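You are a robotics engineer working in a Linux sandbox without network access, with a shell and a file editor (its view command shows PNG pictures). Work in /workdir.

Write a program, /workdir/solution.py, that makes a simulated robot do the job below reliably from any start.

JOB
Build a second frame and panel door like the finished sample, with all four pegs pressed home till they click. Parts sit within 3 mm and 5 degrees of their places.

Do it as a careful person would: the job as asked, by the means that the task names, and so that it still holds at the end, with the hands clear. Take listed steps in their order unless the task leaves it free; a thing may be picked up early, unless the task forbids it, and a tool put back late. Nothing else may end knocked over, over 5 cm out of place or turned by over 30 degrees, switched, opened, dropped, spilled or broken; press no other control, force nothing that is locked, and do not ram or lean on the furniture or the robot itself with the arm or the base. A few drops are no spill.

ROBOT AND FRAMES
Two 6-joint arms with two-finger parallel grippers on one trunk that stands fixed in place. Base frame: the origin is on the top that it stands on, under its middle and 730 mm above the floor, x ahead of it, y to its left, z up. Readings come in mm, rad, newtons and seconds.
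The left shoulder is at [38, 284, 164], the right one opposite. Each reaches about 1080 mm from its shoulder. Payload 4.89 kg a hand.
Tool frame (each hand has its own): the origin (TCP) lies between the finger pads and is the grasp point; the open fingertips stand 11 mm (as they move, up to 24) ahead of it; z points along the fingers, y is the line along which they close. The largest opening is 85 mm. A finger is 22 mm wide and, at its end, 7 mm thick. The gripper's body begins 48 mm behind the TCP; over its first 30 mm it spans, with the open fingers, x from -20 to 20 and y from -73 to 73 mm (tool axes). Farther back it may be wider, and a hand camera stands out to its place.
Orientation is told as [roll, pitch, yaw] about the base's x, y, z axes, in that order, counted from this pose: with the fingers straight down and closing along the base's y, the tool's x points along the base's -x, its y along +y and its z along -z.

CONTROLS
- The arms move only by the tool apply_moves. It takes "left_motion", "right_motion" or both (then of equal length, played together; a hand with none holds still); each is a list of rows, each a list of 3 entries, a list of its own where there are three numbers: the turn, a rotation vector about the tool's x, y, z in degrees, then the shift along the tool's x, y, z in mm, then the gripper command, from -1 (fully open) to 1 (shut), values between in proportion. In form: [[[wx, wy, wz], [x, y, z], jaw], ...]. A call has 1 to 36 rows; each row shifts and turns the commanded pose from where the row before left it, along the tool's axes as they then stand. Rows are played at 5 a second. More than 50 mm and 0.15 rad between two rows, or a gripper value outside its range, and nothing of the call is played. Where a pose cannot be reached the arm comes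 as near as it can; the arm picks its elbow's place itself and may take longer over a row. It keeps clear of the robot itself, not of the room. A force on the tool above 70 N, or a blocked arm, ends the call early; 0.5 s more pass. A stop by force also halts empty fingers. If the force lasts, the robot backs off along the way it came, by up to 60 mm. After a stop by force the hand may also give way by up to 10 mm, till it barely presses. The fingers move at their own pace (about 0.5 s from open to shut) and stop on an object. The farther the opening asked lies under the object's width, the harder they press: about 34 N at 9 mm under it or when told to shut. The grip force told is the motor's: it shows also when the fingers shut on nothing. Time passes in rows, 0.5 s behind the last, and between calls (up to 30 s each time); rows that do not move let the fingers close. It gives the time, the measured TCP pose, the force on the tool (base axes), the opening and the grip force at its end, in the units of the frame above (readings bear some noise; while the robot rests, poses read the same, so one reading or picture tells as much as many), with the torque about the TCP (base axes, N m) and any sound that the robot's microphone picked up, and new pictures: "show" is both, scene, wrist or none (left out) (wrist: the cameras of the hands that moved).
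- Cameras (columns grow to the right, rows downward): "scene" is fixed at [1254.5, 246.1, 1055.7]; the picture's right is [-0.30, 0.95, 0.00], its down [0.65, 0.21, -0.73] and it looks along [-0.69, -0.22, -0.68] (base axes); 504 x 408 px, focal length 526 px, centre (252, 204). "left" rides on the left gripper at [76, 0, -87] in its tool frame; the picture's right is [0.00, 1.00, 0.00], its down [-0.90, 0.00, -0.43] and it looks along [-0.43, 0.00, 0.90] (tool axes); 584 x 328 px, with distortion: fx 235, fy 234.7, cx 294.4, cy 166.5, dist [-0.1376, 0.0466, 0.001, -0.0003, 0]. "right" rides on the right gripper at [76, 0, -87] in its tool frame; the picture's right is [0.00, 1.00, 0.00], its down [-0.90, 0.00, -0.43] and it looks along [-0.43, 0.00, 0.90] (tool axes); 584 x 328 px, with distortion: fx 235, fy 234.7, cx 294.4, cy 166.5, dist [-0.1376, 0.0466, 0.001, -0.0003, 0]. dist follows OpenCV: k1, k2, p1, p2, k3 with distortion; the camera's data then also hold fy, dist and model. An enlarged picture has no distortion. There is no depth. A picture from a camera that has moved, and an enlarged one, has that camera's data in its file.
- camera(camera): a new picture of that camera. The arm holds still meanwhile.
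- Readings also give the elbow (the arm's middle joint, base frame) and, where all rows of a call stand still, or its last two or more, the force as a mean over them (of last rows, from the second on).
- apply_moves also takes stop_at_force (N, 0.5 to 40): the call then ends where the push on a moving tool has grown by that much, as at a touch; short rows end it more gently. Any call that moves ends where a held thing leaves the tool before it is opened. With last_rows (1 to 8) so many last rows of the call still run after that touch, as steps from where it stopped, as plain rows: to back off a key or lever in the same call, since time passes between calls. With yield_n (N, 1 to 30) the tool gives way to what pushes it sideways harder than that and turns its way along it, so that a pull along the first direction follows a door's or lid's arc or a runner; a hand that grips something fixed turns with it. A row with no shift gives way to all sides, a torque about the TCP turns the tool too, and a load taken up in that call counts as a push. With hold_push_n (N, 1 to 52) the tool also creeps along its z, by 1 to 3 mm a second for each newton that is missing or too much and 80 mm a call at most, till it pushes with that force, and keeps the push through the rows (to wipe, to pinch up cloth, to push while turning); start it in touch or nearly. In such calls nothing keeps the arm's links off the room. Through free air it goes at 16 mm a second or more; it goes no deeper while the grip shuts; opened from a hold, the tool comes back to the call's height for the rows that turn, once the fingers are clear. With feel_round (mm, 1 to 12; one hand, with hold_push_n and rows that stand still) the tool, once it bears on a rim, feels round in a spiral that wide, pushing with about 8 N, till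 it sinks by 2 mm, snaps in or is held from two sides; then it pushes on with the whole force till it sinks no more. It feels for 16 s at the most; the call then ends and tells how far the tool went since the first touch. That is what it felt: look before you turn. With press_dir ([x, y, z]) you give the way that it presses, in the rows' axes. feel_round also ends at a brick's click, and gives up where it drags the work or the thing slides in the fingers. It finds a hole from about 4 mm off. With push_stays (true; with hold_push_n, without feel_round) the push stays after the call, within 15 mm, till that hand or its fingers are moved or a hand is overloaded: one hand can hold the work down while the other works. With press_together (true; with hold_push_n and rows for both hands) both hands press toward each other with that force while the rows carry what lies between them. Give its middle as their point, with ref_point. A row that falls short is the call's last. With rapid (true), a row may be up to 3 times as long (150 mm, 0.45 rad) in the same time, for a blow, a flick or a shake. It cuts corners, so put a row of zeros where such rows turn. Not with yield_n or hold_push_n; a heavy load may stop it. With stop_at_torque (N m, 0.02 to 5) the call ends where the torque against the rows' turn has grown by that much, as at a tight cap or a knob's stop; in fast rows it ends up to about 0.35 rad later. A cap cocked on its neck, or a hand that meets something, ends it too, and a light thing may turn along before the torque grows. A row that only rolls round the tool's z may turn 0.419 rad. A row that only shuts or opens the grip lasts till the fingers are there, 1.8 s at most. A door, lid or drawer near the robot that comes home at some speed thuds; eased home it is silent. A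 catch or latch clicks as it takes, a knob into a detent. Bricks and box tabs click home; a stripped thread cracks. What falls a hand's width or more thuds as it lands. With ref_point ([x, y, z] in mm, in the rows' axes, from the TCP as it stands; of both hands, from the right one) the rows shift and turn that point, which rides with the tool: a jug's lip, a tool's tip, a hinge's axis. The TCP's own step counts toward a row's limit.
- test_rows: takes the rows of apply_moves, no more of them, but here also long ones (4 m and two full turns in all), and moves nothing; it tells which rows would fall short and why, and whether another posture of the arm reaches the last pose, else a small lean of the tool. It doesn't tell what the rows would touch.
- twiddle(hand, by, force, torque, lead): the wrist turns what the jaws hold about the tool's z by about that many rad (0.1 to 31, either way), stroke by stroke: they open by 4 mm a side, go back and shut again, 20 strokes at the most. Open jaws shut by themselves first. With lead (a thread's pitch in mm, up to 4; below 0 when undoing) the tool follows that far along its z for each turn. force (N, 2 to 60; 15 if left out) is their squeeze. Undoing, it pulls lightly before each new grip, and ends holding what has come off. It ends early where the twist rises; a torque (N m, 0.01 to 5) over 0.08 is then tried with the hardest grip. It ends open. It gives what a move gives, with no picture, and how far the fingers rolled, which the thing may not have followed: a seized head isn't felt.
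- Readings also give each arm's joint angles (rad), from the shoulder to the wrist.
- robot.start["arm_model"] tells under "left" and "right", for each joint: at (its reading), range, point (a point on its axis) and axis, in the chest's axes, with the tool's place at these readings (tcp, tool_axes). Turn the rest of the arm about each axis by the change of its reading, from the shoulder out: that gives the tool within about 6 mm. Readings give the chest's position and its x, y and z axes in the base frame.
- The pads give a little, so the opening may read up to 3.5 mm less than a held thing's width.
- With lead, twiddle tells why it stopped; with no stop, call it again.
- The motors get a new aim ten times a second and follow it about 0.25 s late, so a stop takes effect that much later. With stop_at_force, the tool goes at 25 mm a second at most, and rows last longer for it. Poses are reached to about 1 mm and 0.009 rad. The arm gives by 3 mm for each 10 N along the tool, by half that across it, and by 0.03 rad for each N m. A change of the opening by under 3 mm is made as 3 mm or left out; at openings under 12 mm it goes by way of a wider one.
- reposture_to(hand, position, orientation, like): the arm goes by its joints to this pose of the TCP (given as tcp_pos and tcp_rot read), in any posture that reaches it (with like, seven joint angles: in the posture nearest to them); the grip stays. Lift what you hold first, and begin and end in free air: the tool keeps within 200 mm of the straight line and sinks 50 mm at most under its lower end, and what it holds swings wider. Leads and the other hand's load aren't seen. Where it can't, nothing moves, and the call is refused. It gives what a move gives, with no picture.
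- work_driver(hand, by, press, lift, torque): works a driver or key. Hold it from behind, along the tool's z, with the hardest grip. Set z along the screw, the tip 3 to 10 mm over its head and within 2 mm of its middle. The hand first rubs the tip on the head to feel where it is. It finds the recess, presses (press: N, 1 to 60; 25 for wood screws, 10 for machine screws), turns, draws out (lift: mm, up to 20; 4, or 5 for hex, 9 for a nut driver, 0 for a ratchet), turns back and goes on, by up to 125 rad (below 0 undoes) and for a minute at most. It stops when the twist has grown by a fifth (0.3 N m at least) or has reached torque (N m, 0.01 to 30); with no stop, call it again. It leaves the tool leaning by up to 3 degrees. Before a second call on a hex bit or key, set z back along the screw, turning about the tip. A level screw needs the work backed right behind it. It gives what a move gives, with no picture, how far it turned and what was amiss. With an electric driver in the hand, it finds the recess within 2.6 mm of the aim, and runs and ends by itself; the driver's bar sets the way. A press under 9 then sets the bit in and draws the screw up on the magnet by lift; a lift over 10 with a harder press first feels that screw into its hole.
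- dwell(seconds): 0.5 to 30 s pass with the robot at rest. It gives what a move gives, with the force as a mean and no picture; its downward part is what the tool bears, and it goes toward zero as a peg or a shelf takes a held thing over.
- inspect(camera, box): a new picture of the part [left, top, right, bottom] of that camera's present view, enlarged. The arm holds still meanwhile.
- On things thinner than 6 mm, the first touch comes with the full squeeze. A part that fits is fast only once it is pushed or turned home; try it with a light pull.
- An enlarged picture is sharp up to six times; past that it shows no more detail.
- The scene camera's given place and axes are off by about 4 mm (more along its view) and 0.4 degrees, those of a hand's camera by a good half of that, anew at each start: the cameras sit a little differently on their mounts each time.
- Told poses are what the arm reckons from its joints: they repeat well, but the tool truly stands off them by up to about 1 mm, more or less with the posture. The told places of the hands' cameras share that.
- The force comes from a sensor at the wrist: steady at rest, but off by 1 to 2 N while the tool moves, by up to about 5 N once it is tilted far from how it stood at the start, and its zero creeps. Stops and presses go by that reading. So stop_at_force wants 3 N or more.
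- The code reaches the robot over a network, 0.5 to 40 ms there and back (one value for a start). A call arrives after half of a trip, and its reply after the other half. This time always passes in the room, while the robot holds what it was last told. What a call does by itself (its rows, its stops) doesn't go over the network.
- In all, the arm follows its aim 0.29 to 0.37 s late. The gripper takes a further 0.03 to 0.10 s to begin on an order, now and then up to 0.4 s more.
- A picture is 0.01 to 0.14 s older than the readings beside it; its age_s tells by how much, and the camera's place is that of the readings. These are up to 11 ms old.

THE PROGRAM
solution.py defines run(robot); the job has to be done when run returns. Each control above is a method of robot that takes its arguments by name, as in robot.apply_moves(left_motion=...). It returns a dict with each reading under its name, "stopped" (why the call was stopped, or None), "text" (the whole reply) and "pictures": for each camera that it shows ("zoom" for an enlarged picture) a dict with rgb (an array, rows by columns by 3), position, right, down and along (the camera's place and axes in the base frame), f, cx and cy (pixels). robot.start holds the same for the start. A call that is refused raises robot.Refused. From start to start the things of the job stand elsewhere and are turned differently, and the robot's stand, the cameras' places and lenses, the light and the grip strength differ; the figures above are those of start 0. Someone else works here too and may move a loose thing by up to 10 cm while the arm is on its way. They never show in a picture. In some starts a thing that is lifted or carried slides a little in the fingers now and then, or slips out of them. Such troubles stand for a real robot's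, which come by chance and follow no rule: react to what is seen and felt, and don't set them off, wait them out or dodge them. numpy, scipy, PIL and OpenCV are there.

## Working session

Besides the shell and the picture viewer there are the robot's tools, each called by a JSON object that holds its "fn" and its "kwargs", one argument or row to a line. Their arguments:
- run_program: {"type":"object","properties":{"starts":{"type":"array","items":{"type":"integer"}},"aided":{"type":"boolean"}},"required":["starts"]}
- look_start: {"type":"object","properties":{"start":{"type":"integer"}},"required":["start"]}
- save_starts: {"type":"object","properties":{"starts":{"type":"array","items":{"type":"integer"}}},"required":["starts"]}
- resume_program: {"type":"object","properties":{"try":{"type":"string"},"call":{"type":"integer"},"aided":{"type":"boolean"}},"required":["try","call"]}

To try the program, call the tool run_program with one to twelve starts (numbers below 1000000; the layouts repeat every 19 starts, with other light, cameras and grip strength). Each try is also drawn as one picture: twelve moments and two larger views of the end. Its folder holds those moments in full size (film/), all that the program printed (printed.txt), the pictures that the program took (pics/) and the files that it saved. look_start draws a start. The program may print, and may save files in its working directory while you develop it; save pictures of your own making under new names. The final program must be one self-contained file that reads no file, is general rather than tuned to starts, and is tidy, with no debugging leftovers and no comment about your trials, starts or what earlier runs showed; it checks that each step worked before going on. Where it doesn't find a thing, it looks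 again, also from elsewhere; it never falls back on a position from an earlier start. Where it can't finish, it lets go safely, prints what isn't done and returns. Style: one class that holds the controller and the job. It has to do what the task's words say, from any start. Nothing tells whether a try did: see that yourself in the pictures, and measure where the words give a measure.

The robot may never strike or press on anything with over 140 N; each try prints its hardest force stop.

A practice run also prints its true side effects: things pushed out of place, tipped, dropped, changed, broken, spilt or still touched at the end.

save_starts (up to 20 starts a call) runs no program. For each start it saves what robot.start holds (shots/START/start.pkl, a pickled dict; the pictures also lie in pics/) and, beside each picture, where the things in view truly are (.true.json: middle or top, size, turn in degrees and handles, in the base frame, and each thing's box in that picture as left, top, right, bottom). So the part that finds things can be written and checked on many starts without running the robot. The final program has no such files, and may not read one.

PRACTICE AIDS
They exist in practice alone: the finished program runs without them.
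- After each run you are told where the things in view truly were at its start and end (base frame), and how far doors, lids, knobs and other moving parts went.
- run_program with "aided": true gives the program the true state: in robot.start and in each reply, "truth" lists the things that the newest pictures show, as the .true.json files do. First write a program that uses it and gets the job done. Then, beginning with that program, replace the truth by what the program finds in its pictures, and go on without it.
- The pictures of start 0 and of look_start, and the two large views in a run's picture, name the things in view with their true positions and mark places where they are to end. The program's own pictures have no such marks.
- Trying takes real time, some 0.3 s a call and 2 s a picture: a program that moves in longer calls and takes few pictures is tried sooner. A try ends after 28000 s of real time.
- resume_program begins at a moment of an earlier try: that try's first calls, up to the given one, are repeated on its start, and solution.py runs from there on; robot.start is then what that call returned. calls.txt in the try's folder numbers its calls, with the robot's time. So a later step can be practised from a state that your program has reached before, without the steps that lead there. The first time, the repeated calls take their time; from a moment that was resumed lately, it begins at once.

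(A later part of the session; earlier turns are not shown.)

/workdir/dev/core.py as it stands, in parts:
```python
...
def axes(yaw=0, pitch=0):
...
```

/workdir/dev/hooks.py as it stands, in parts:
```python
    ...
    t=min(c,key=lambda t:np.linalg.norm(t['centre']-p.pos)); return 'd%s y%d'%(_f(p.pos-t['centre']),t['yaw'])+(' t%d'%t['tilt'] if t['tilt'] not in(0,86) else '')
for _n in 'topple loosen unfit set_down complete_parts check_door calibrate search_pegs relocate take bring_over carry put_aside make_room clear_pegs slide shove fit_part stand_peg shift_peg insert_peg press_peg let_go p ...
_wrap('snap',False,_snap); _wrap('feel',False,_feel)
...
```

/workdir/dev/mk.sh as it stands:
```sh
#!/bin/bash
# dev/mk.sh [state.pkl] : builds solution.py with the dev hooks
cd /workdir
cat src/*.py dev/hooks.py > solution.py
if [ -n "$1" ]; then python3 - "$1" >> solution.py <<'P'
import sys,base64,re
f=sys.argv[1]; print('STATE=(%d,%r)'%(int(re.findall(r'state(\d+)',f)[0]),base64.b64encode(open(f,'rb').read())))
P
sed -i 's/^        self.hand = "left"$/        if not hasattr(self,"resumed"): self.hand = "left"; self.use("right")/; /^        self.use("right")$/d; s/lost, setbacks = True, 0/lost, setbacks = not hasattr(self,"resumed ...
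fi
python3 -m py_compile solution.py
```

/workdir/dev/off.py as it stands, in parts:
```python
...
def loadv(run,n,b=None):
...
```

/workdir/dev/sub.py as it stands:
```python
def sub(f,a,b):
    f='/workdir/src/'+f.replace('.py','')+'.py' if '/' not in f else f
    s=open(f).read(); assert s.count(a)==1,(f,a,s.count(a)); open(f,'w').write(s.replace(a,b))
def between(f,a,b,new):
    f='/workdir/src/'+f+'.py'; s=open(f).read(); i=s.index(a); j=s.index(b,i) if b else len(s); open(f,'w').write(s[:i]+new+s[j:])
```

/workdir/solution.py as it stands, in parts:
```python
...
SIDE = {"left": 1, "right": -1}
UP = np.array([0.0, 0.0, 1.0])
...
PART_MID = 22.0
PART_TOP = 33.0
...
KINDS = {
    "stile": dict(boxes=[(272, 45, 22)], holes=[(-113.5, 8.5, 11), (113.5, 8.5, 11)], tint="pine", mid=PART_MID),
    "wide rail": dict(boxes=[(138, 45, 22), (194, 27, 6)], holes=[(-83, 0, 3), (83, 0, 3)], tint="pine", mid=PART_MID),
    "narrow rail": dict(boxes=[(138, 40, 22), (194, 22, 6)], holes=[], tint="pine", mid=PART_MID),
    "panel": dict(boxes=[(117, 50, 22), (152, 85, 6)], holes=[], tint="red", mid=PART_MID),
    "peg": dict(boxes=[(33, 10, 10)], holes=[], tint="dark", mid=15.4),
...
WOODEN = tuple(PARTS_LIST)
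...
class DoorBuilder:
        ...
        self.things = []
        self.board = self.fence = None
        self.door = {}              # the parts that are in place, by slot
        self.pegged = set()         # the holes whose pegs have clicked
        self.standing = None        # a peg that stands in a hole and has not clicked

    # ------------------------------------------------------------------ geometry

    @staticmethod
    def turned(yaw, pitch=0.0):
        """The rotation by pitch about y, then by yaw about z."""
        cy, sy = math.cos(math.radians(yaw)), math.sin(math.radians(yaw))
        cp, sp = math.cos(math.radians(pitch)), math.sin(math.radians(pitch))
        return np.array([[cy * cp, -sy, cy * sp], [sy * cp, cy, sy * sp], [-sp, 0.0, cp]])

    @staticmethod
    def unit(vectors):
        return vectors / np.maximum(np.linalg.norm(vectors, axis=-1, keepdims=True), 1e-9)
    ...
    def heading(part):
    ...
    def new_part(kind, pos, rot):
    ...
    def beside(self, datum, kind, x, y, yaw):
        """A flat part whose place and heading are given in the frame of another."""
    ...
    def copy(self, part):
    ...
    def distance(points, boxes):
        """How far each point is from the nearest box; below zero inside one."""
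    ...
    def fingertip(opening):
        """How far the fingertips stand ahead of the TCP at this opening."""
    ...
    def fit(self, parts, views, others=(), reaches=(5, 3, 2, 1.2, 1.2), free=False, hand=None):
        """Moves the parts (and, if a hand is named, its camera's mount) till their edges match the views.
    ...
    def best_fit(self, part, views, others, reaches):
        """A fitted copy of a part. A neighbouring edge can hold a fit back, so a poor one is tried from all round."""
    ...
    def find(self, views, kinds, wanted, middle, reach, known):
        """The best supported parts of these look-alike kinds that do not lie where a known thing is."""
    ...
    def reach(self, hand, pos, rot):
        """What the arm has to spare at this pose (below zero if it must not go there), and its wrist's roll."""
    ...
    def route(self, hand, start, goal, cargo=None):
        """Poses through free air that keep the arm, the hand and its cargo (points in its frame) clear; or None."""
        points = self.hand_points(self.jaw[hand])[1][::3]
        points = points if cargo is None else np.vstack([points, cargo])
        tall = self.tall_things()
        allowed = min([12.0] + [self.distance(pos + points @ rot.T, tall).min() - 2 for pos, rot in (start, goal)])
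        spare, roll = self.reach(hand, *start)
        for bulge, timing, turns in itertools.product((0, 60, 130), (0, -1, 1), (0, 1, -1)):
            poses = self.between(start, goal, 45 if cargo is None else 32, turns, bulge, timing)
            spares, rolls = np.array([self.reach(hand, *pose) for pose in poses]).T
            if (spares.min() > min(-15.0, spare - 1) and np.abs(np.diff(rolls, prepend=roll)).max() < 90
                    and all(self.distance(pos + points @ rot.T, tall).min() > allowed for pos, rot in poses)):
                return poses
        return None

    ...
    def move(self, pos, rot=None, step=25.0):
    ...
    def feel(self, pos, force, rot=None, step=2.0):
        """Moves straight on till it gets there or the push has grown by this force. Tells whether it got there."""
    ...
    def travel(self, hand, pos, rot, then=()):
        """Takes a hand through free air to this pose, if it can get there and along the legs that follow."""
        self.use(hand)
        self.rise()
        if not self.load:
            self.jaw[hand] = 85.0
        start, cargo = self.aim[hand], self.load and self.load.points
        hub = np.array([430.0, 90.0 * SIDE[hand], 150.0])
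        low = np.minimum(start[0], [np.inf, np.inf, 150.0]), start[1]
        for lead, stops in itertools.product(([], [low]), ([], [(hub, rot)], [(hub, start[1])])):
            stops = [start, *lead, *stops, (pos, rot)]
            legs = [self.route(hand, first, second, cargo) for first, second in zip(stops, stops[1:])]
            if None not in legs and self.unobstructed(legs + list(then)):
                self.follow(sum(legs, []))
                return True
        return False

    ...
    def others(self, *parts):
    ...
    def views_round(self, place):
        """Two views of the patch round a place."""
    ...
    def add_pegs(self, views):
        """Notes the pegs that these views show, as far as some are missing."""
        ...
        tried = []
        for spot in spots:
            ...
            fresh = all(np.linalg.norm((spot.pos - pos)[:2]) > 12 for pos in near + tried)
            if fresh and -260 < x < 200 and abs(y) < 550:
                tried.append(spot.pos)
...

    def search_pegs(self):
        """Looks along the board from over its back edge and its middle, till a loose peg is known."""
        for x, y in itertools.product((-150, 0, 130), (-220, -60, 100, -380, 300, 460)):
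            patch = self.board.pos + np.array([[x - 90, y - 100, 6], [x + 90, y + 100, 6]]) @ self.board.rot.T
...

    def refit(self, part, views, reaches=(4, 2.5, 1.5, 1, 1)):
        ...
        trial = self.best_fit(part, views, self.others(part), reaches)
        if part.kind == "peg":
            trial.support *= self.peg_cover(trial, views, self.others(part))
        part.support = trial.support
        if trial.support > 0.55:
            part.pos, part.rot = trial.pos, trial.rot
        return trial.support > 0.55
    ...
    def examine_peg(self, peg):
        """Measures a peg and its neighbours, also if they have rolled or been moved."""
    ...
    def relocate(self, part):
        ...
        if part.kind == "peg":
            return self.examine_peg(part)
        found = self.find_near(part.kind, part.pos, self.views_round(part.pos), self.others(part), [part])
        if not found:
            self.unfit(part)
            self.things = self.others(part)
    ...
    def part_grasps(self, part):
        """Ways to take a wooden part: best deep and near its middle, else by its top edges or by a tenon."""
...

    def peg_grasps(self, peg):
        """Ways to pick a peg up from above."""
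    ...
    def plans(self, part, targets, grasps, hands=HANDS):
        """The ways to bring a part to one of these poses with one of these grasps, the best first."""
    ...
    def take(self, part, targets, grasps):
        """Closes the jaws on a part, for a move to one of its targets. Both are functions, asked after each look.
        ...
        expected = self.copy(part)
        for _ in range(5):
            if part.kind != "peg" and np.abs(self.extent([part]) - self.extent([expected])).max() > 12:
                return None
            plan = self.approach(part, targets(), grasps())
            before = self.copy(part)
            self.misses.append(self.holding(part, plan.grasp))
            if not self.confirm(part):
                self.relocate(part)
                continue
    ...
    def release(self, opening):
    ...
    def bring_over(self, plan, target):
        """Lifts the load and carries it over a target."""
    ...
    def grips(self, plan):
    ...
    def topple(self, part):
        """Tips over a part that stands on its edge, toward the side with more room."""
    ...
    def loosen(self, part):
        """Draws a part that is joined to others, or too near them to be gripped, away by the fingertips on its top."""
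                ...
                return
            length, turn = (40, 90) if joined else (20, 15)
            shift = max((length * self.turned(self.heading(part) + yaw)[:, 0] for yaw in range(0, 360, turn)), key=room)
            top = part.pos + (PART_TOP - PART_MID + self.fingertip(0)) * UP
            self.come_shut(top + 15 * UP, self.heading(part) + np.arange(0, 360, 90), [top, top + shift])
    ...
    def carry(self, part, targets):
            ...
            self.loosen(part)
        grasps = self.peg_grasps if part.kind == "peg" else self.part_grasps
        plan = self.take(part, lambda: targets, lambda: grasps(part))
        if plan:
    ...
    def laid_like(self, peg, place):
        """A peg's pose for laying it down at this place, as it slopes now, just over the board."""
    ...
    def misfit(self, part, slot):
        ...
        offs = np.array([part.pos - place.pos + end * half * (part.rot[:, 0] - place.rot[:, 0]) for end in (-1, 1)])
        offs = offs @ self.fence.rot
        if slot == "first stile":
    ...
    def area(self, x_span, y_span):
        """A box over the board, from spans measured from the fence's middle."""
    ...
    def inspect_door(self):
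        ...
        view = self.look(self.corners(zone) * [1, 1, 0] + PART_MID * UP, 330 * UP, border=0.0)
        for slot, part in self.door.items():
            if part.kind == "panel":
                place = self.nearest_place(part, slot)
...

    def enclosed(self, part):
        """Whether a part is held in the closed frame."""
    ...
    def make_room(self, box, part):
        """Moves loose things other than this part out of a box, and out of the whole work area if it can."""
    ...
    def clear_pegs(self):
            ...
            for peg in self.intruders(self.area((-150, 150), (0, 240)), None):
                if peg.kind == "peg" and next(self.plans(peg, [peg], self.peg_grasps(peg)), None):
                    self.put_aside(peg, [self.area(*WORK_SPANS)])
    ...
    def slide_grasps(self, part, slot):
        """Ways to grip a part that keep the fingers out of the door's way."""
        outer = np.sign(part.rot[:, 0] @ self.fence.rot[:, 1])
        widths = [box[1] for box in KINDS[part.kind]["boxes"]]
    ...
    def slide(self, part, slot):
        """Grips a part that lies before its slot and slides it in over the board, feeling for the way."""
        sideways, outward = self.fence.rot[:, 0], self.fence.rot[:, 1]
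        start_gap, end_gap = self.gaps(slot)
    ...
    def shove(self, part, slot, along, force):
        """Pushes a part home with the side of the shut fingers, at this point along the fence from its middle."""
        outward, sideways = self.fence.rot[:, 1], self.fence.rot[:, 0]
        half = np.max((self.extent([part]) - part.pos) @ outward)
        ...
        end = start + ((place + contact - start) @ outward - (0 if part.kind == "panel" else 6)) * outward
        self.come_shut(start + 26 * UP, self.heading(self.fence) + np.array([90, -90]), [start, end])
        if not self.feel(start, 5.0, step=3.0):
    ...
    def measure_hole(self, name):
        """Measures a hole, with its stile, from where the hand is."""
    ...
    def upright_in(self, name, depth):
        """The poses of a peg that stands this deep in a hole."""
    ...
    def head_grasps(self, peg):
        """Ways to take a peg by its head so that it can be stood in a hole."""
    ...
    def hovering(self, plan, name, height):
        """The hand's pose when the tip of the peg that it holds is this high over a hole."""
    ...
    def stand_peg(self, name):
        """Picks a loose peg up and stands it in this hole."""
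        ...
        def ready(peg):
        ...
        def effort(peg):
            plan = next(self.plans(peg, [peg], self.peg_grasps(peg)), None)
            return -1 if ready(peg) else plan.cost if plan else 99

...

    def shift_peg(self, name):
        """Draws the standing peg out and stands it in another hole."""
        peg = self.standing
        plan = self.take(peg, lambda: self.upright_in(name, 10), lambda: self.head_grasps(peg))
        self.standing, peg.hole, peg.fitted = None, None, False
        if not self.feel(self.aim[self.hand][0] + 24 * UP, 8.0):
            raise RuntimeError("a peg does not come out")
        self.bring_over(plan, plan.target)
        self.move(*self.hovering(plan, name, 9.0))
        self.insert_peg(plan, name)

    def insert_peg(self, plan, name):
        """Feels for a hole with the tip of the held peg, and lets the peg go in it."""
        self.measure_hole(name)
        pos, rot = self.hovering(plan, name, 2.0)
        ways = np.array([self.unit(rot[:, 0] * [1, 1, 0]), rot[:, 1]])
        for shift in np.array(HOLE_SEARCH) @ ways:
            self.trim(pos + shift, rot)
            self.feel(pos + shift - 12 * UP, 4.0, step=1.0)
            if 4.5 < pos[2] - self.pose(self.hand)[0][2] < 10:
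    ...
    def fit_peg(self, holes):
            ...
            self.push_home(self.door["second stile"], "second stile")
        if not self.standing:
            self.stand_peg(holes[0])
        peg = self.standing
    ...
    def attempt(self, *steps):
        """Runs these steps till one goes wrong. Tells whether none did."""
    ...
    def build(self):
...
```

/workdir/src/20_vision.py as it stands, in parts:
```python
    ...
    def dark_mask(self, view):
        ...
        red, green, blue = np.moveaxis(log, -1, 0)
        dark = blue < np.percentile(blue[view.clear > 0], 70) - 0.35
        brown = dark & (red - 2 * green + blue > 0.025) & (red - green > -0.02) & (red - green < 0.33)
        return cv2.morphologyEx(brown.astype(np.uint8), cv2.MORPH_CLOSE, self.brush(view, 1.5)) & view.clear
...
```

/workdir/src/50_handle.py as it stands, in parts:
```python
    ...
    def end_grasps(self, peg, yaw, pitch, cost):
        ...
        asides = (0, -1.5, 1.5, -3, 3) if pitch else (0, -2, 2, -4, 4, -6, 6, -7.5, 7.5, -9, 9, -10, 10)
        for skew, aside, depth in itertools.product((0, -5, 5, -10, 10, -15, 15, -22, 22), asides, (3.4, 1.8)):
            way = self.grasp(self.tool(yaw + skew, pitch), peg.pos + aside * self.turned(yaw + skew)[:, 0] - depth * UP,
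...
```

View /workdir/dev/m.png

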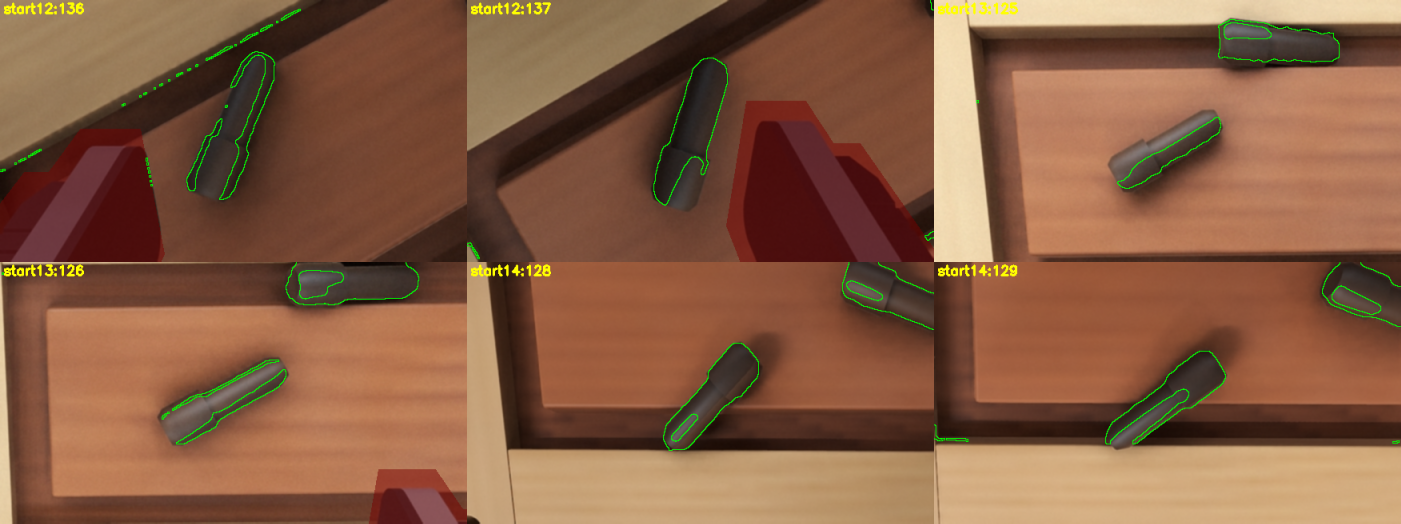

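```bash
cd /workdir && python3 - <<'E'
import sys; sys.path.insert(0,'/workdir/dev')
from off import *
for run,ns in (('043_start12',(136,137,133,125)),('043_start13',(125,126,124,127)),('043_start14',(128,129,125)),('043_start7',(118,120)),('043_start5',(122,))):
    for n in ns:
        b,v=loadv(run,n); L=v.log[v.clear>0]; p=np.percentile(L,70,axis=0)
        r,g,bl=L.T; br=(r-2*g+bl>.025)&(r-g>-.02)&(r-g<.33)
        print(run,n,p.round(2),'brown blue pct',np.percentile(bl[br],[10,50,90,98]).round(2),br.mean().round(3))
E
cat > /tmp/e11.py <<'E'
import sys; sys.path.insert(0,'/workdir/dev')
from sub import *
sub('20_vision','''        dark = blue < np.percentile(blue[view.clear > 0], 70) - 0.35
''','''        dark = blue < np.percentile(np.maximum(blue, red - 0.3)[view.clear > 0], 70) - 0.35
''')
E
python3 /tmp/e11.py; python3 /tmp/t3.py 043_start12 043_start13 043_start14 043_start2 043_start5 043_start7 | sed 's/array//; s/np.float64//g' | cut -c1-130
```

```text
043_start12 136 [4.87 4.36 4.03] brown blue pct [3.49 3.77 3.96 4.04] 0.06
043_start12 137 [4.92 4.44 4.15] brown blue pct [3.19 3.71 3.97 4.18] 0.062
043_start12 133 [4.91 4.71 4.74] brown blue pct [3.53 3.86 4.14 4.39] 0.008
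043_start12 125 [4.89 4.74 4.66] brown blue pct [3.55 3.78 4.22 4.32] 0.005
043_start13 125 [5.32 4.93 4.66] brown blue pct [3.8  4.17 4.67 4.79] 0.061
043_start13 126 [5.29 4.85 4.52] brown blue pct [3.86 4.14 4.61 4.76] 0.074
043_start13 124 [5.29 5.05 5.16] brown blue pct [3.87 4.34 4.68 4.99] 0.008
043_start13 127 [5.52 5.37 5.14] brown blue pct [3.91 4.34 4.69 4.79] 0.037
043_start14 128 [5.17 4.98 4.66] brown blue pct [3.68 3.94 4.35 4.57] 0.061
043_start14 129 [5.15 4.73 4.45] brown blue pct [3.54 3.92 4.29 4.52] 0.066
043_start14 125 [5.1  4.97 4.94] brown blue pct [3.59 3.96 4.28 4.49] 0.008
043_start7 118 [5.33 5.14 4.86] brown blue pct [3.77 4.19 4.47 4.62] 0.062
043_start7 120 [5.48 5.33 5.09] brown blue pct [3.94 4.32 4.64 4.79] 0.028
043_start5 122 [5.04 4.59 4.23] brown blue pct [3.65 3.99 4.35 4.66] 0.06
043_start12 sweep 4 7s door view 4
   [310.  15.  36.] tilt 90 first [-1.5  0.1  1.8] close (([0.4, 1.3, 1.8]), 3, (0.82)) dyaw 180 (10, (0.4))
   [396.  60.  37.] tilt 86 first [0.9 1.8 0.8] close (([0.9, 2. , 0.8]), 3, (1.0)) dyaw -166 (10, (0.8))
   [390. 131.  37.] tilt 81 first [-1.4  0.9  0.8] close (([0. , 1.7, 0.8]), 3, (0.83)) dyaw -60 (10, (0.8))
   [302. 112.  37.] tilt 86 first [-3.3 -3.1 -9.4] close (([0.2, 2.1, 0.8]), 3, (0.9)) dyaw -14 (10, (0.6))
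043_start13 sweep 4 10s door view 4
   [289.  58.  37.] tilt 86 first [-0.  -0.7  0.8] close (([-0.3, -0.3,  0.8]), 3, (1.0)) dyaw 179 (10, (0.4))
   [377. 109.  37.] tilt 90 first [-0.8 -1.1  0.8] close (([-0.8, -0.9,  0.8]), 3, (0.96)) dyaw 180 (10, (0.4))
   [383.  41.  37.] tilt 84 first [ 0.6 -0.6  0.8] close (([-0.3, -0.9,  0.8]), 3, (0.98)) dyaw 179 (10, (0.6))
   [262.  90.  32.] tilt 76 first [ 1.6 -0.1  5.8] close (([-0.6, -0.4, -2.2]), 3, (0.81)) dyaw 155 None
043_start14 sweep 4 6s door view 4
   [267. -91.  37.] tilt 87 first [0.8 0.7 0.8] close (([0.8, 0.5, 0.8]), 3, (0.98)) dyaw -164 (10, (0.8))
   [428. -36.  37.] tilt 81 first [0.7 0.8 0.8] close (([0.8, 0.4, 0.8]), 3, (0.98)) dyaw -2 (10, (0.9))
   [404.  17.  37.] tilt 86 first [ 0.9 -0.1  0.8] close (([ 1.2, -0.1,  0.8]), 3, (0.98)) dyaw -67 (10, (0.3))
   [269.  31.  37.] tilt 89 first [1.5 1.4 0.8] close (([0.8, 0.5, 0.8]), 3, (0.75)) dyaw -179 (10, (0.5))
043_start2 sweep 4 7s door view 4
   [391. 120.  37.] tilt 84 first [ 0.9 -0.6  0.8] close (([0.6, 0.1, 0.8]), 3, (0.95)) dyaw -179 (10, (0.4))
   [314.  10.  29.] tilt 86 first [ 0.1 -0.2  0.8] close (([-0.3,  1.1,  0.8]), 3, (0.83)) dyaw -179 None
   [271.  96.  37.] tilt 87 first [ 1.1 -0.1  0.8] close (([0.6, 1.2, 0.8]), 3, (1.0)) dyaw -12 (10, (0.7))
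   [414.  17.  37.] tilt 89 first [-0.2  0.6  0.8] close (([-0.2,  0.9,  0.8]), 3, (0.99)) dyaw -3 (10, (0.6))
043_start5 sweep 4 7s door view 4
   [278. 109.  37.] tilt 86 first [-0.5  0.1  0.8] close (([0.8, 1. , 0.8]), 3, (1.0)) dyaw 4 (10, (1.0))
   [413.  73.  37.] tilt 86 first [-0.3  0.1  0.8] close (([1. , 0.9, 0.8]), 3, (0.98)) dyaw -162 (10, (0.9))
   [429.  96.  37.] tilt 88 first [1.1 0.5 0.8] close (([1.5, 1. , 0.8]), 3, (0.93)) dyaw -10 (33, (3.4))
   [337.  25.  37.] tilt 86 first [0.3 0.9 0.8] close (([0.4, 1.3, 0.8]), 3, (0.94)) dyaw -176 (10, (0.7))
043_start7 sweep 3 7s door view 4
   [277. -47.  37.] tilt 85 first [-2.1 -2.3 -9.5] close (([ 0.7, -1.3,  0.8]), 3, (0.89)) dyaw -177 (10, (0.7))
   [405. -71.  37.] tilt 86 first [ 0.4 -0.1  0.8] close (([ 0.1, -0.8,  0.8]), 3, (0.9)) dyaw -172 (10, (0.7))
   [427.  38.  37.] tilt 87 first [0.3 0.3 0.8] close (([ 0.4, -0.9,  0.8]), 3, (0.99)) dyaw 1 (10, (0.7))
   [269.   3.  37.] tilt 88 first [-1.8 -0.3  0.8] close (([-0.1, -0.4,  0.8]), 3, (0.98)) dyaw -180 (10, (0.5))
```

```bash
cd /workdir && cat > /tmp/e12.py <<'E'
import sys; sys.path.insert(0,'/workdir/dev')
from sub import *
sub('20_vision','''        dark = blue < np.percentile(np.maximum(blue, red - 0.3)[view.clear > 0], 70) - 0.35
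''','''        dark = blue < np.percentile(np.where(red - green > 0.33, red - 0.3, blue)[view.clear > 0], 70) - 0.35
''')
sub('50_handle','''asides, (3.4, 1.8)):''','''asides, (3.4, 2.3)):''')
E
python3 /tmp/e12.py; python3 /tmp/t3.py 043_start12 043_start13 043_start14 043_start2 043_start5 043_start7 | sed 's/array//; s/np.float64//g' | cut -c1-130 | grep -E 'sweep|None|\(0\.[0-7][0-9]?\)\) dyaw|33,'
```

```text
043_start12 sweep 4 7s door view 4
043_start13 sweep 4 7s door view 4
   [262.  90.  32.] tilt 76 first [ 1.6 -0.1  5.8] close (([-0.6, -0.4, -2.2]), 3, (0.81)) dyaw 155 (33, (12.0))
043_start14 sweep 4 6s door view 4
   [269.  31.  37.] tilt 89 first [1.5 1.4 0.8] close (([0.8, 0.5, 0.8]), 3, (0.75)) dyaw -179 (10, (0.5))
043_start2 sweep 4 7s door view 4
   [314.  10.  29.] tilt 86 first [ 0.1 -0.2  0.8] close (([-0.3,  1.1,  0.8]), 3, (0.83)) dyaw -179 None
043_start5 sweep 4 8s door view 4
   [429.  96.  37.] tilt 88 first [1.1 0.5 0.8] close (([1.5, 1. , 0.8]), 3, (0.89)) dyaw -10 (33, (3.4))
043_start7 sweep 4 6s door view 4
```

```bash
cd /workdir && for d in runs/030_* runs/026_*; do grep -A14 ' shift_peg' $d/log.txt | grep -E 'feel' | sed -E 's/.*feel \[[^]]*\] ([0-9]+) (ok|STOP) \[[^]]*\] F \[[^ ]* [^ ]* ([^]]*)\]/\1\2:\3/' | tr '\n' ' '; done | cut -c1-900; echo; grep -A22 ' shift_peg' runs/030_start1/log.txt | head -24 | cut -c1-140
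```

```text
5ok:0.1 8ok:-0.7 5ok:-0.5 8ok:-1.2 5ok:0.5 8ok:0.1 5ok:-0.5 8ok:-0.8 5ok:0.4 8ok:-0.8 5ok:0.6 8ok:0.4 5ok:0.3 8ok:-1.2 5ok:-0.2 8ok:-0.6 5ok:-0.2 8ok:-0.2 5ok:0.4 8ok:-0.3 5ok:0.9 8ok:-0.2 5ok:-0.4 8ok:-0.9 5ok:0.0 8ok:-0.1 

 534   740  shift_peg (second stile 1)
 534   740    take <peg 247.5 -9.4 30.5 y-150.0 t90.0 s1.00> fn fn
 536   741      approach <plan right g[-31.6 0.0 0.0] w10 wide24 rel24 c0.3> [247.5 -9.4 107.1] R(30.0,-0.0)
 537   741        snap 142 right eye [180.3 -46.7 197.3] f645
 537   741      confirm True <peg 247.8 -8.7 30.5 y-150.0 t90.0 s1.00> d[-0.2 0.3 0.5] y15
 539   743        snap 143 right eye [180.5 -45.7 167.8] f568
 539   743      confirm True <peg 247.7 -8.8 30.5 y-150.0 t90.0 s1.00> d[-0.3 0.2 0.5] y15
 540   743      trim err [0.3 0.1 0.1] 0.24
 541   745      feel [247.7 -8.8 62.1] 5 ok [0.4 0.1 0.3] F [0.3 0.3 0.1]
 542   746      jaw 0.00 10.1 F [0.4, 0.0, 0.3]
 543   749    feel [247.7 -8.8 86.1] 8 ok [0.1 -0.1 -0.3] F [0.3 0.7 -0.7]
 543   749    bring_over <plan right g[-31.6 0.0 0.0] w10 wide24 rel24 c0.3> <peg 247.5 156.2 39.5 y-150.0 t90.0 s0.00>
 547   753    insert_peg <plan right g[-31.6 0.0 0.0] w10 wide24 rel24 c0.3> (second stile 1)
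 548   753      snap 144 right eye [180.0 119.4 178.9] f600
 551   756      trim err [-0.2 -0.7 -0.7] 0.46
 552   759      feel [246.7 157.4 71.1] 4 ok [0.3 -0.3 -0.4] F [0.6 0.3 0.6]
 553   760      jaw 24.00 24.1 F [0.4, 0.6, 0.2]
 555   761  press_peg
 559   765    feel [247.3 157.7 64.9] 5 STOP [0.9 0.6 7.4] F [0.6 -0.3 1.6]
 560   768      robot: ['heard: snap'] 20 70.5
 561   769  === STEP, state saved
 561   769    inspect_door
 563   771      snap 145 right eye [360.9 103.3 354.8] f328
--
```

```bash
cd /workdir && cat > /tmp/e13.py <<'E'
import sys; sys.path.insert(0,'/workdir/dev')
from sub import *
# loads stay over the table and low
sub('30_arm','''        """Poses through free air that keep the arm, the hand and its cargo (points in its frame) clear; or None."""''',
'''        """Poses through free air that keep the arm, the hand and its cargo (points in its frame) clear; or None.

        A cargo is not swung out over the table's edge.
        """''')
sub('30_arm','''        spare, roll = self.reach(hand, *start)
        for bulge''','''        spare, roll = self.reach(hand, *start)
        farthest = math.inf if cargo is None else max(start[0][0], goal[0][0], 470) + 10
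        for bulge''')
sub('30_arm','''                    and all(self.distance(pos + points @ rot.T, tall).min() > allowed for pos, rot in poses)):''',
'''                    and all(pos[0] < farthest and self.distance(pos + points @ rot.T, tall).min() > allowed
                            for pos, rot in poses)):''')
sub('30_arm','''90.0 * SIDE[hand], 150.0])''','''90.0 * SIDE[hand], 110.0 if self.load else 150.0])''')
# pegs farther back
sub('40_scene','if fresh and -260 < x < 200','if fresh and -340 < x < 200')
sub('40_scene','itertools.product((-150, 0, 130), (-220','itertools.product((-150, 0, 130, -260), (-220')
# loosen pegs in a recess
sub('50_handle','''    def peg_grasps(self, peg):''','''    def grasps(self, thing):
        return self.peg_grasps(thing) if thing.kind == "peg" else self.part_grasps(thing)

    def graspable(self, thing):
        """The best plan to pick a thing up where it lies, or None."""
        return next(self.plans(thing, [thing], self.grasps(thing)), None)

    def peg_grasps(self, peg):''')
between('50_handle','''        for _ in range(5):
            if abs(part.rot[2, 2]) < 0.6:''','''            length, turn =''','''        for _ in range(5):
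            if part.kind in WOODEN and abs(part.rot[2, 2]) < 0.6:
                self.topple(part)
                continue
            joined = part.kind in WOODEN and self.joined(part)
            if not joined and self.graspable(part):
                return
''')
sub('50_handle','top = part.pos + (PART_TOP - PART_MID + self.fingertip(0)) * UP','top = part.pos + (KINDS[part.kind]["boxes"][0][2] / 2 + self.fingertip(0)) * UP')
sub('50_handle','''        grasps = self.peg_grasps if part.kind == "peg" else self.part_grasps
        plan = self.take(part, lambda: targets, lambda: grasps(part))''','''        plan = self.take(part, lambda: targets, lambda: self.grasps(part))''')
sub('50_handle','''            self.examine_peg(part)
        else:
            self.loosen(part)
''','''            self.examine_peg(part)
        if part.kind != "peg" or part.pos[2] > PART_MID + 4:
            self.loosen(part)
''')
sub('50_handle','''            if part.kind == "peg":
                targets, grasps = [self.laid_like(part, place)], self.peg_grasps(part)
            else:
                targets, grasps = [place, self.beside(place, part.kind, 0, 0, 180)], self.part_grasps(part)
            if next(self.plans(part, targets, grasps), None):''','''            turned = self.beside(place, part.kind, 0, 0, 180)
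            targets = [self.laid_like(part, place)] if part.kind == "peg" else [place, turned]
            if next(self.plans(part, targets, self.grasps(part)), None):''')
sub('60_job','if peg.kind == "peg" and next(self.plans(peg, [peg], self.peg_grasps(peg)), None):','if peg.kind == "peg" and self.graspable(peg):')
sub('60_job','''            plan = next(self.plans(peg, [peg], self.peg_grasps(peg)), None)
            return -1 if ready(peg) else plan.cost if plan else 99''','''            return -1 if ready(peg) else getattr(self.graspable(peg), "cost", 99)''')
# the door's own frame
sub('60_job','''    @staticmethod
    def gaps(slot):''','''    def axes(self):
        """The door's axes: x along the first stile, y away from the fence."""
        return self.door.get("first stile", self.fence).rot

    @staticmethod
    def gaps(slot):''')
sub('60_job','offs = offs @ self.fence.rot','offs = offs @ self.axes()')
sub('60_job','outer = np.sign(part.rot[:, 0] @ self.fence.rot[:, 1])','outer = np.sign(part.rot[:, 0] @ self.axes()[:, 1])')
sub('60_job','sideways, outward = self.fence.rot[:, 0], self.fence.rot[:, 1]','sideways, outward, _ = self.axes().T')
sub('60_job','outward, sideways = self.fence.rot[:, 1], self.fence.rot[:, 0]','sideways, outward, _ = self.axes().T')
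sub('60_job','self.heading(self.fence) + np.array([90, -90])','self.heading(self.door["first stile"]) + np.array([90, -90])')
sub('60_job','''        for slot, part in self.door.items():
            if part.kind == "panel":''','''        if len(self.door) > 1 and self.fit([self.copy(self.door["first stile"])], [view], self.things).support < 0.7:
            self.follow_door()
        for slot, part in self.door.items():
            if part.kind == "panel":''') if 0 else None
sub('60_job','''        for slot, part in self.door.items():
            if part.kind == "panel":''','''        stile = self.door.get("first stile")
        if len(self.door) > 1 and self.best_fit(stile, [view], self.others(stile), (4, 2.5, 1.5, 1)).support < 0.7:
            self.follow_door()
        for slot, part in self.door.items():
            if part.kind == "panel":''')
sub('60_job','''    def enclosed(self, part):''','''    def follow_door(self):
        """Finds the first stile again, and takes along the door's parts that have moved with it."""
        stile, parts = self.door["first stile"], [thing for thing in self.things if thing.fitted]
        views, rest = self.views_round(stile.pos + 50 * stile.rot[:, 1]), self.others(*parts)
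        parallel = [found for found in self.find(views, ["stile"], 2, stile.pos[:2], (260, 260), rest)
                    if abs(found.rot[:, 0] @ stile.rot[:, 0]) > 0.8 and np.linalg.norm(found.pos - stile.pos) < 130]
        if parallel:
            found = min(parallel, key=lambda found: found.pos @ stile.rot[:, 1])
            turn = self.turned((self.heading(found) - self.heading(stile) + 90) % 180 - 90)
            moved = [self.new_part(p.kind, found.pos + turn @ (p.pos - stile.pos), turn @ p.rot) for p in parts]
            for part, there in zip(parts, moved):
                here = self.fit([self.copy(part)], views, self.others(part), (2, 1.2))
                if part.hole or self.fit([there], views, rest + moved, (3, 2, 1.2)).support > here.support:
                    part.pos, part.rot = there.pos, there.rot

    def enclosed(self, part):''')
# a peg that is fast
between('60_job','    def shift_peg(','    def insert_peg(','''    def shift_peg(self, name):
        """Draws the standing peg out and stands it in another hole, unless it is so fast that the door comes along."""
        peg, origin = self.standing, self.standing.hole
        plan = self.take(peg, lambda: self.upright_in(name, 10), lambda: self.head_grasps(peg))
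        pos = self.aim[self.hand][0]
        self.standing, peg.hole, peg.fitted = None, None, False
        drawn = self.feel(pos + 24 * UP, 8.0)
        if self.grips(plan) and (not drawn or self.reply[f"{self.hand}_wrist_force"][2] < plan.idle - 1.5):
            self.measure_hole(origin)
            if not drawn or self.door[origin[0]].support < 0.5:
                self.feel(pos, 8.0)
                self.standing, peg.hole, peg.fitted = peg, origin, True
                self.release(plan.release)
                raise RuntimeError("a peg does not come out")
        self.bring_over(plan, plan.target)
        self.move(*self.hovering(plan, name, 9.0))
        self.insert_peg(plan, name)

''')
sub('60_job','''        if not self.standing:
            self.stand_peg(holes[0])''','''        self.make_room(self.area((-136, 136), (8, 235)), None)
        if not self.standing:
            self.stand_peg(holes[0])''')
sub('/workdir/dev/hooks.py',"for _n in 'topple loosen","for _n in 'follow_door topple loosen")
E
python3 /tmp/e13.py && ls runs/043_start2/state* | tail -1 && ls runs/043_start13/state* | tail -1 && dev/mk.sh $(ls runs/043_start2/state* | tail -1) && cat >> solution.py <<'E'

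def _main(b):
    b.attempt(b.survey,b.inspect_door)
    b.build()
E
```

```text
runs/043_start2/state0779.pkl
runs/043_start13/state0573.pkl
```

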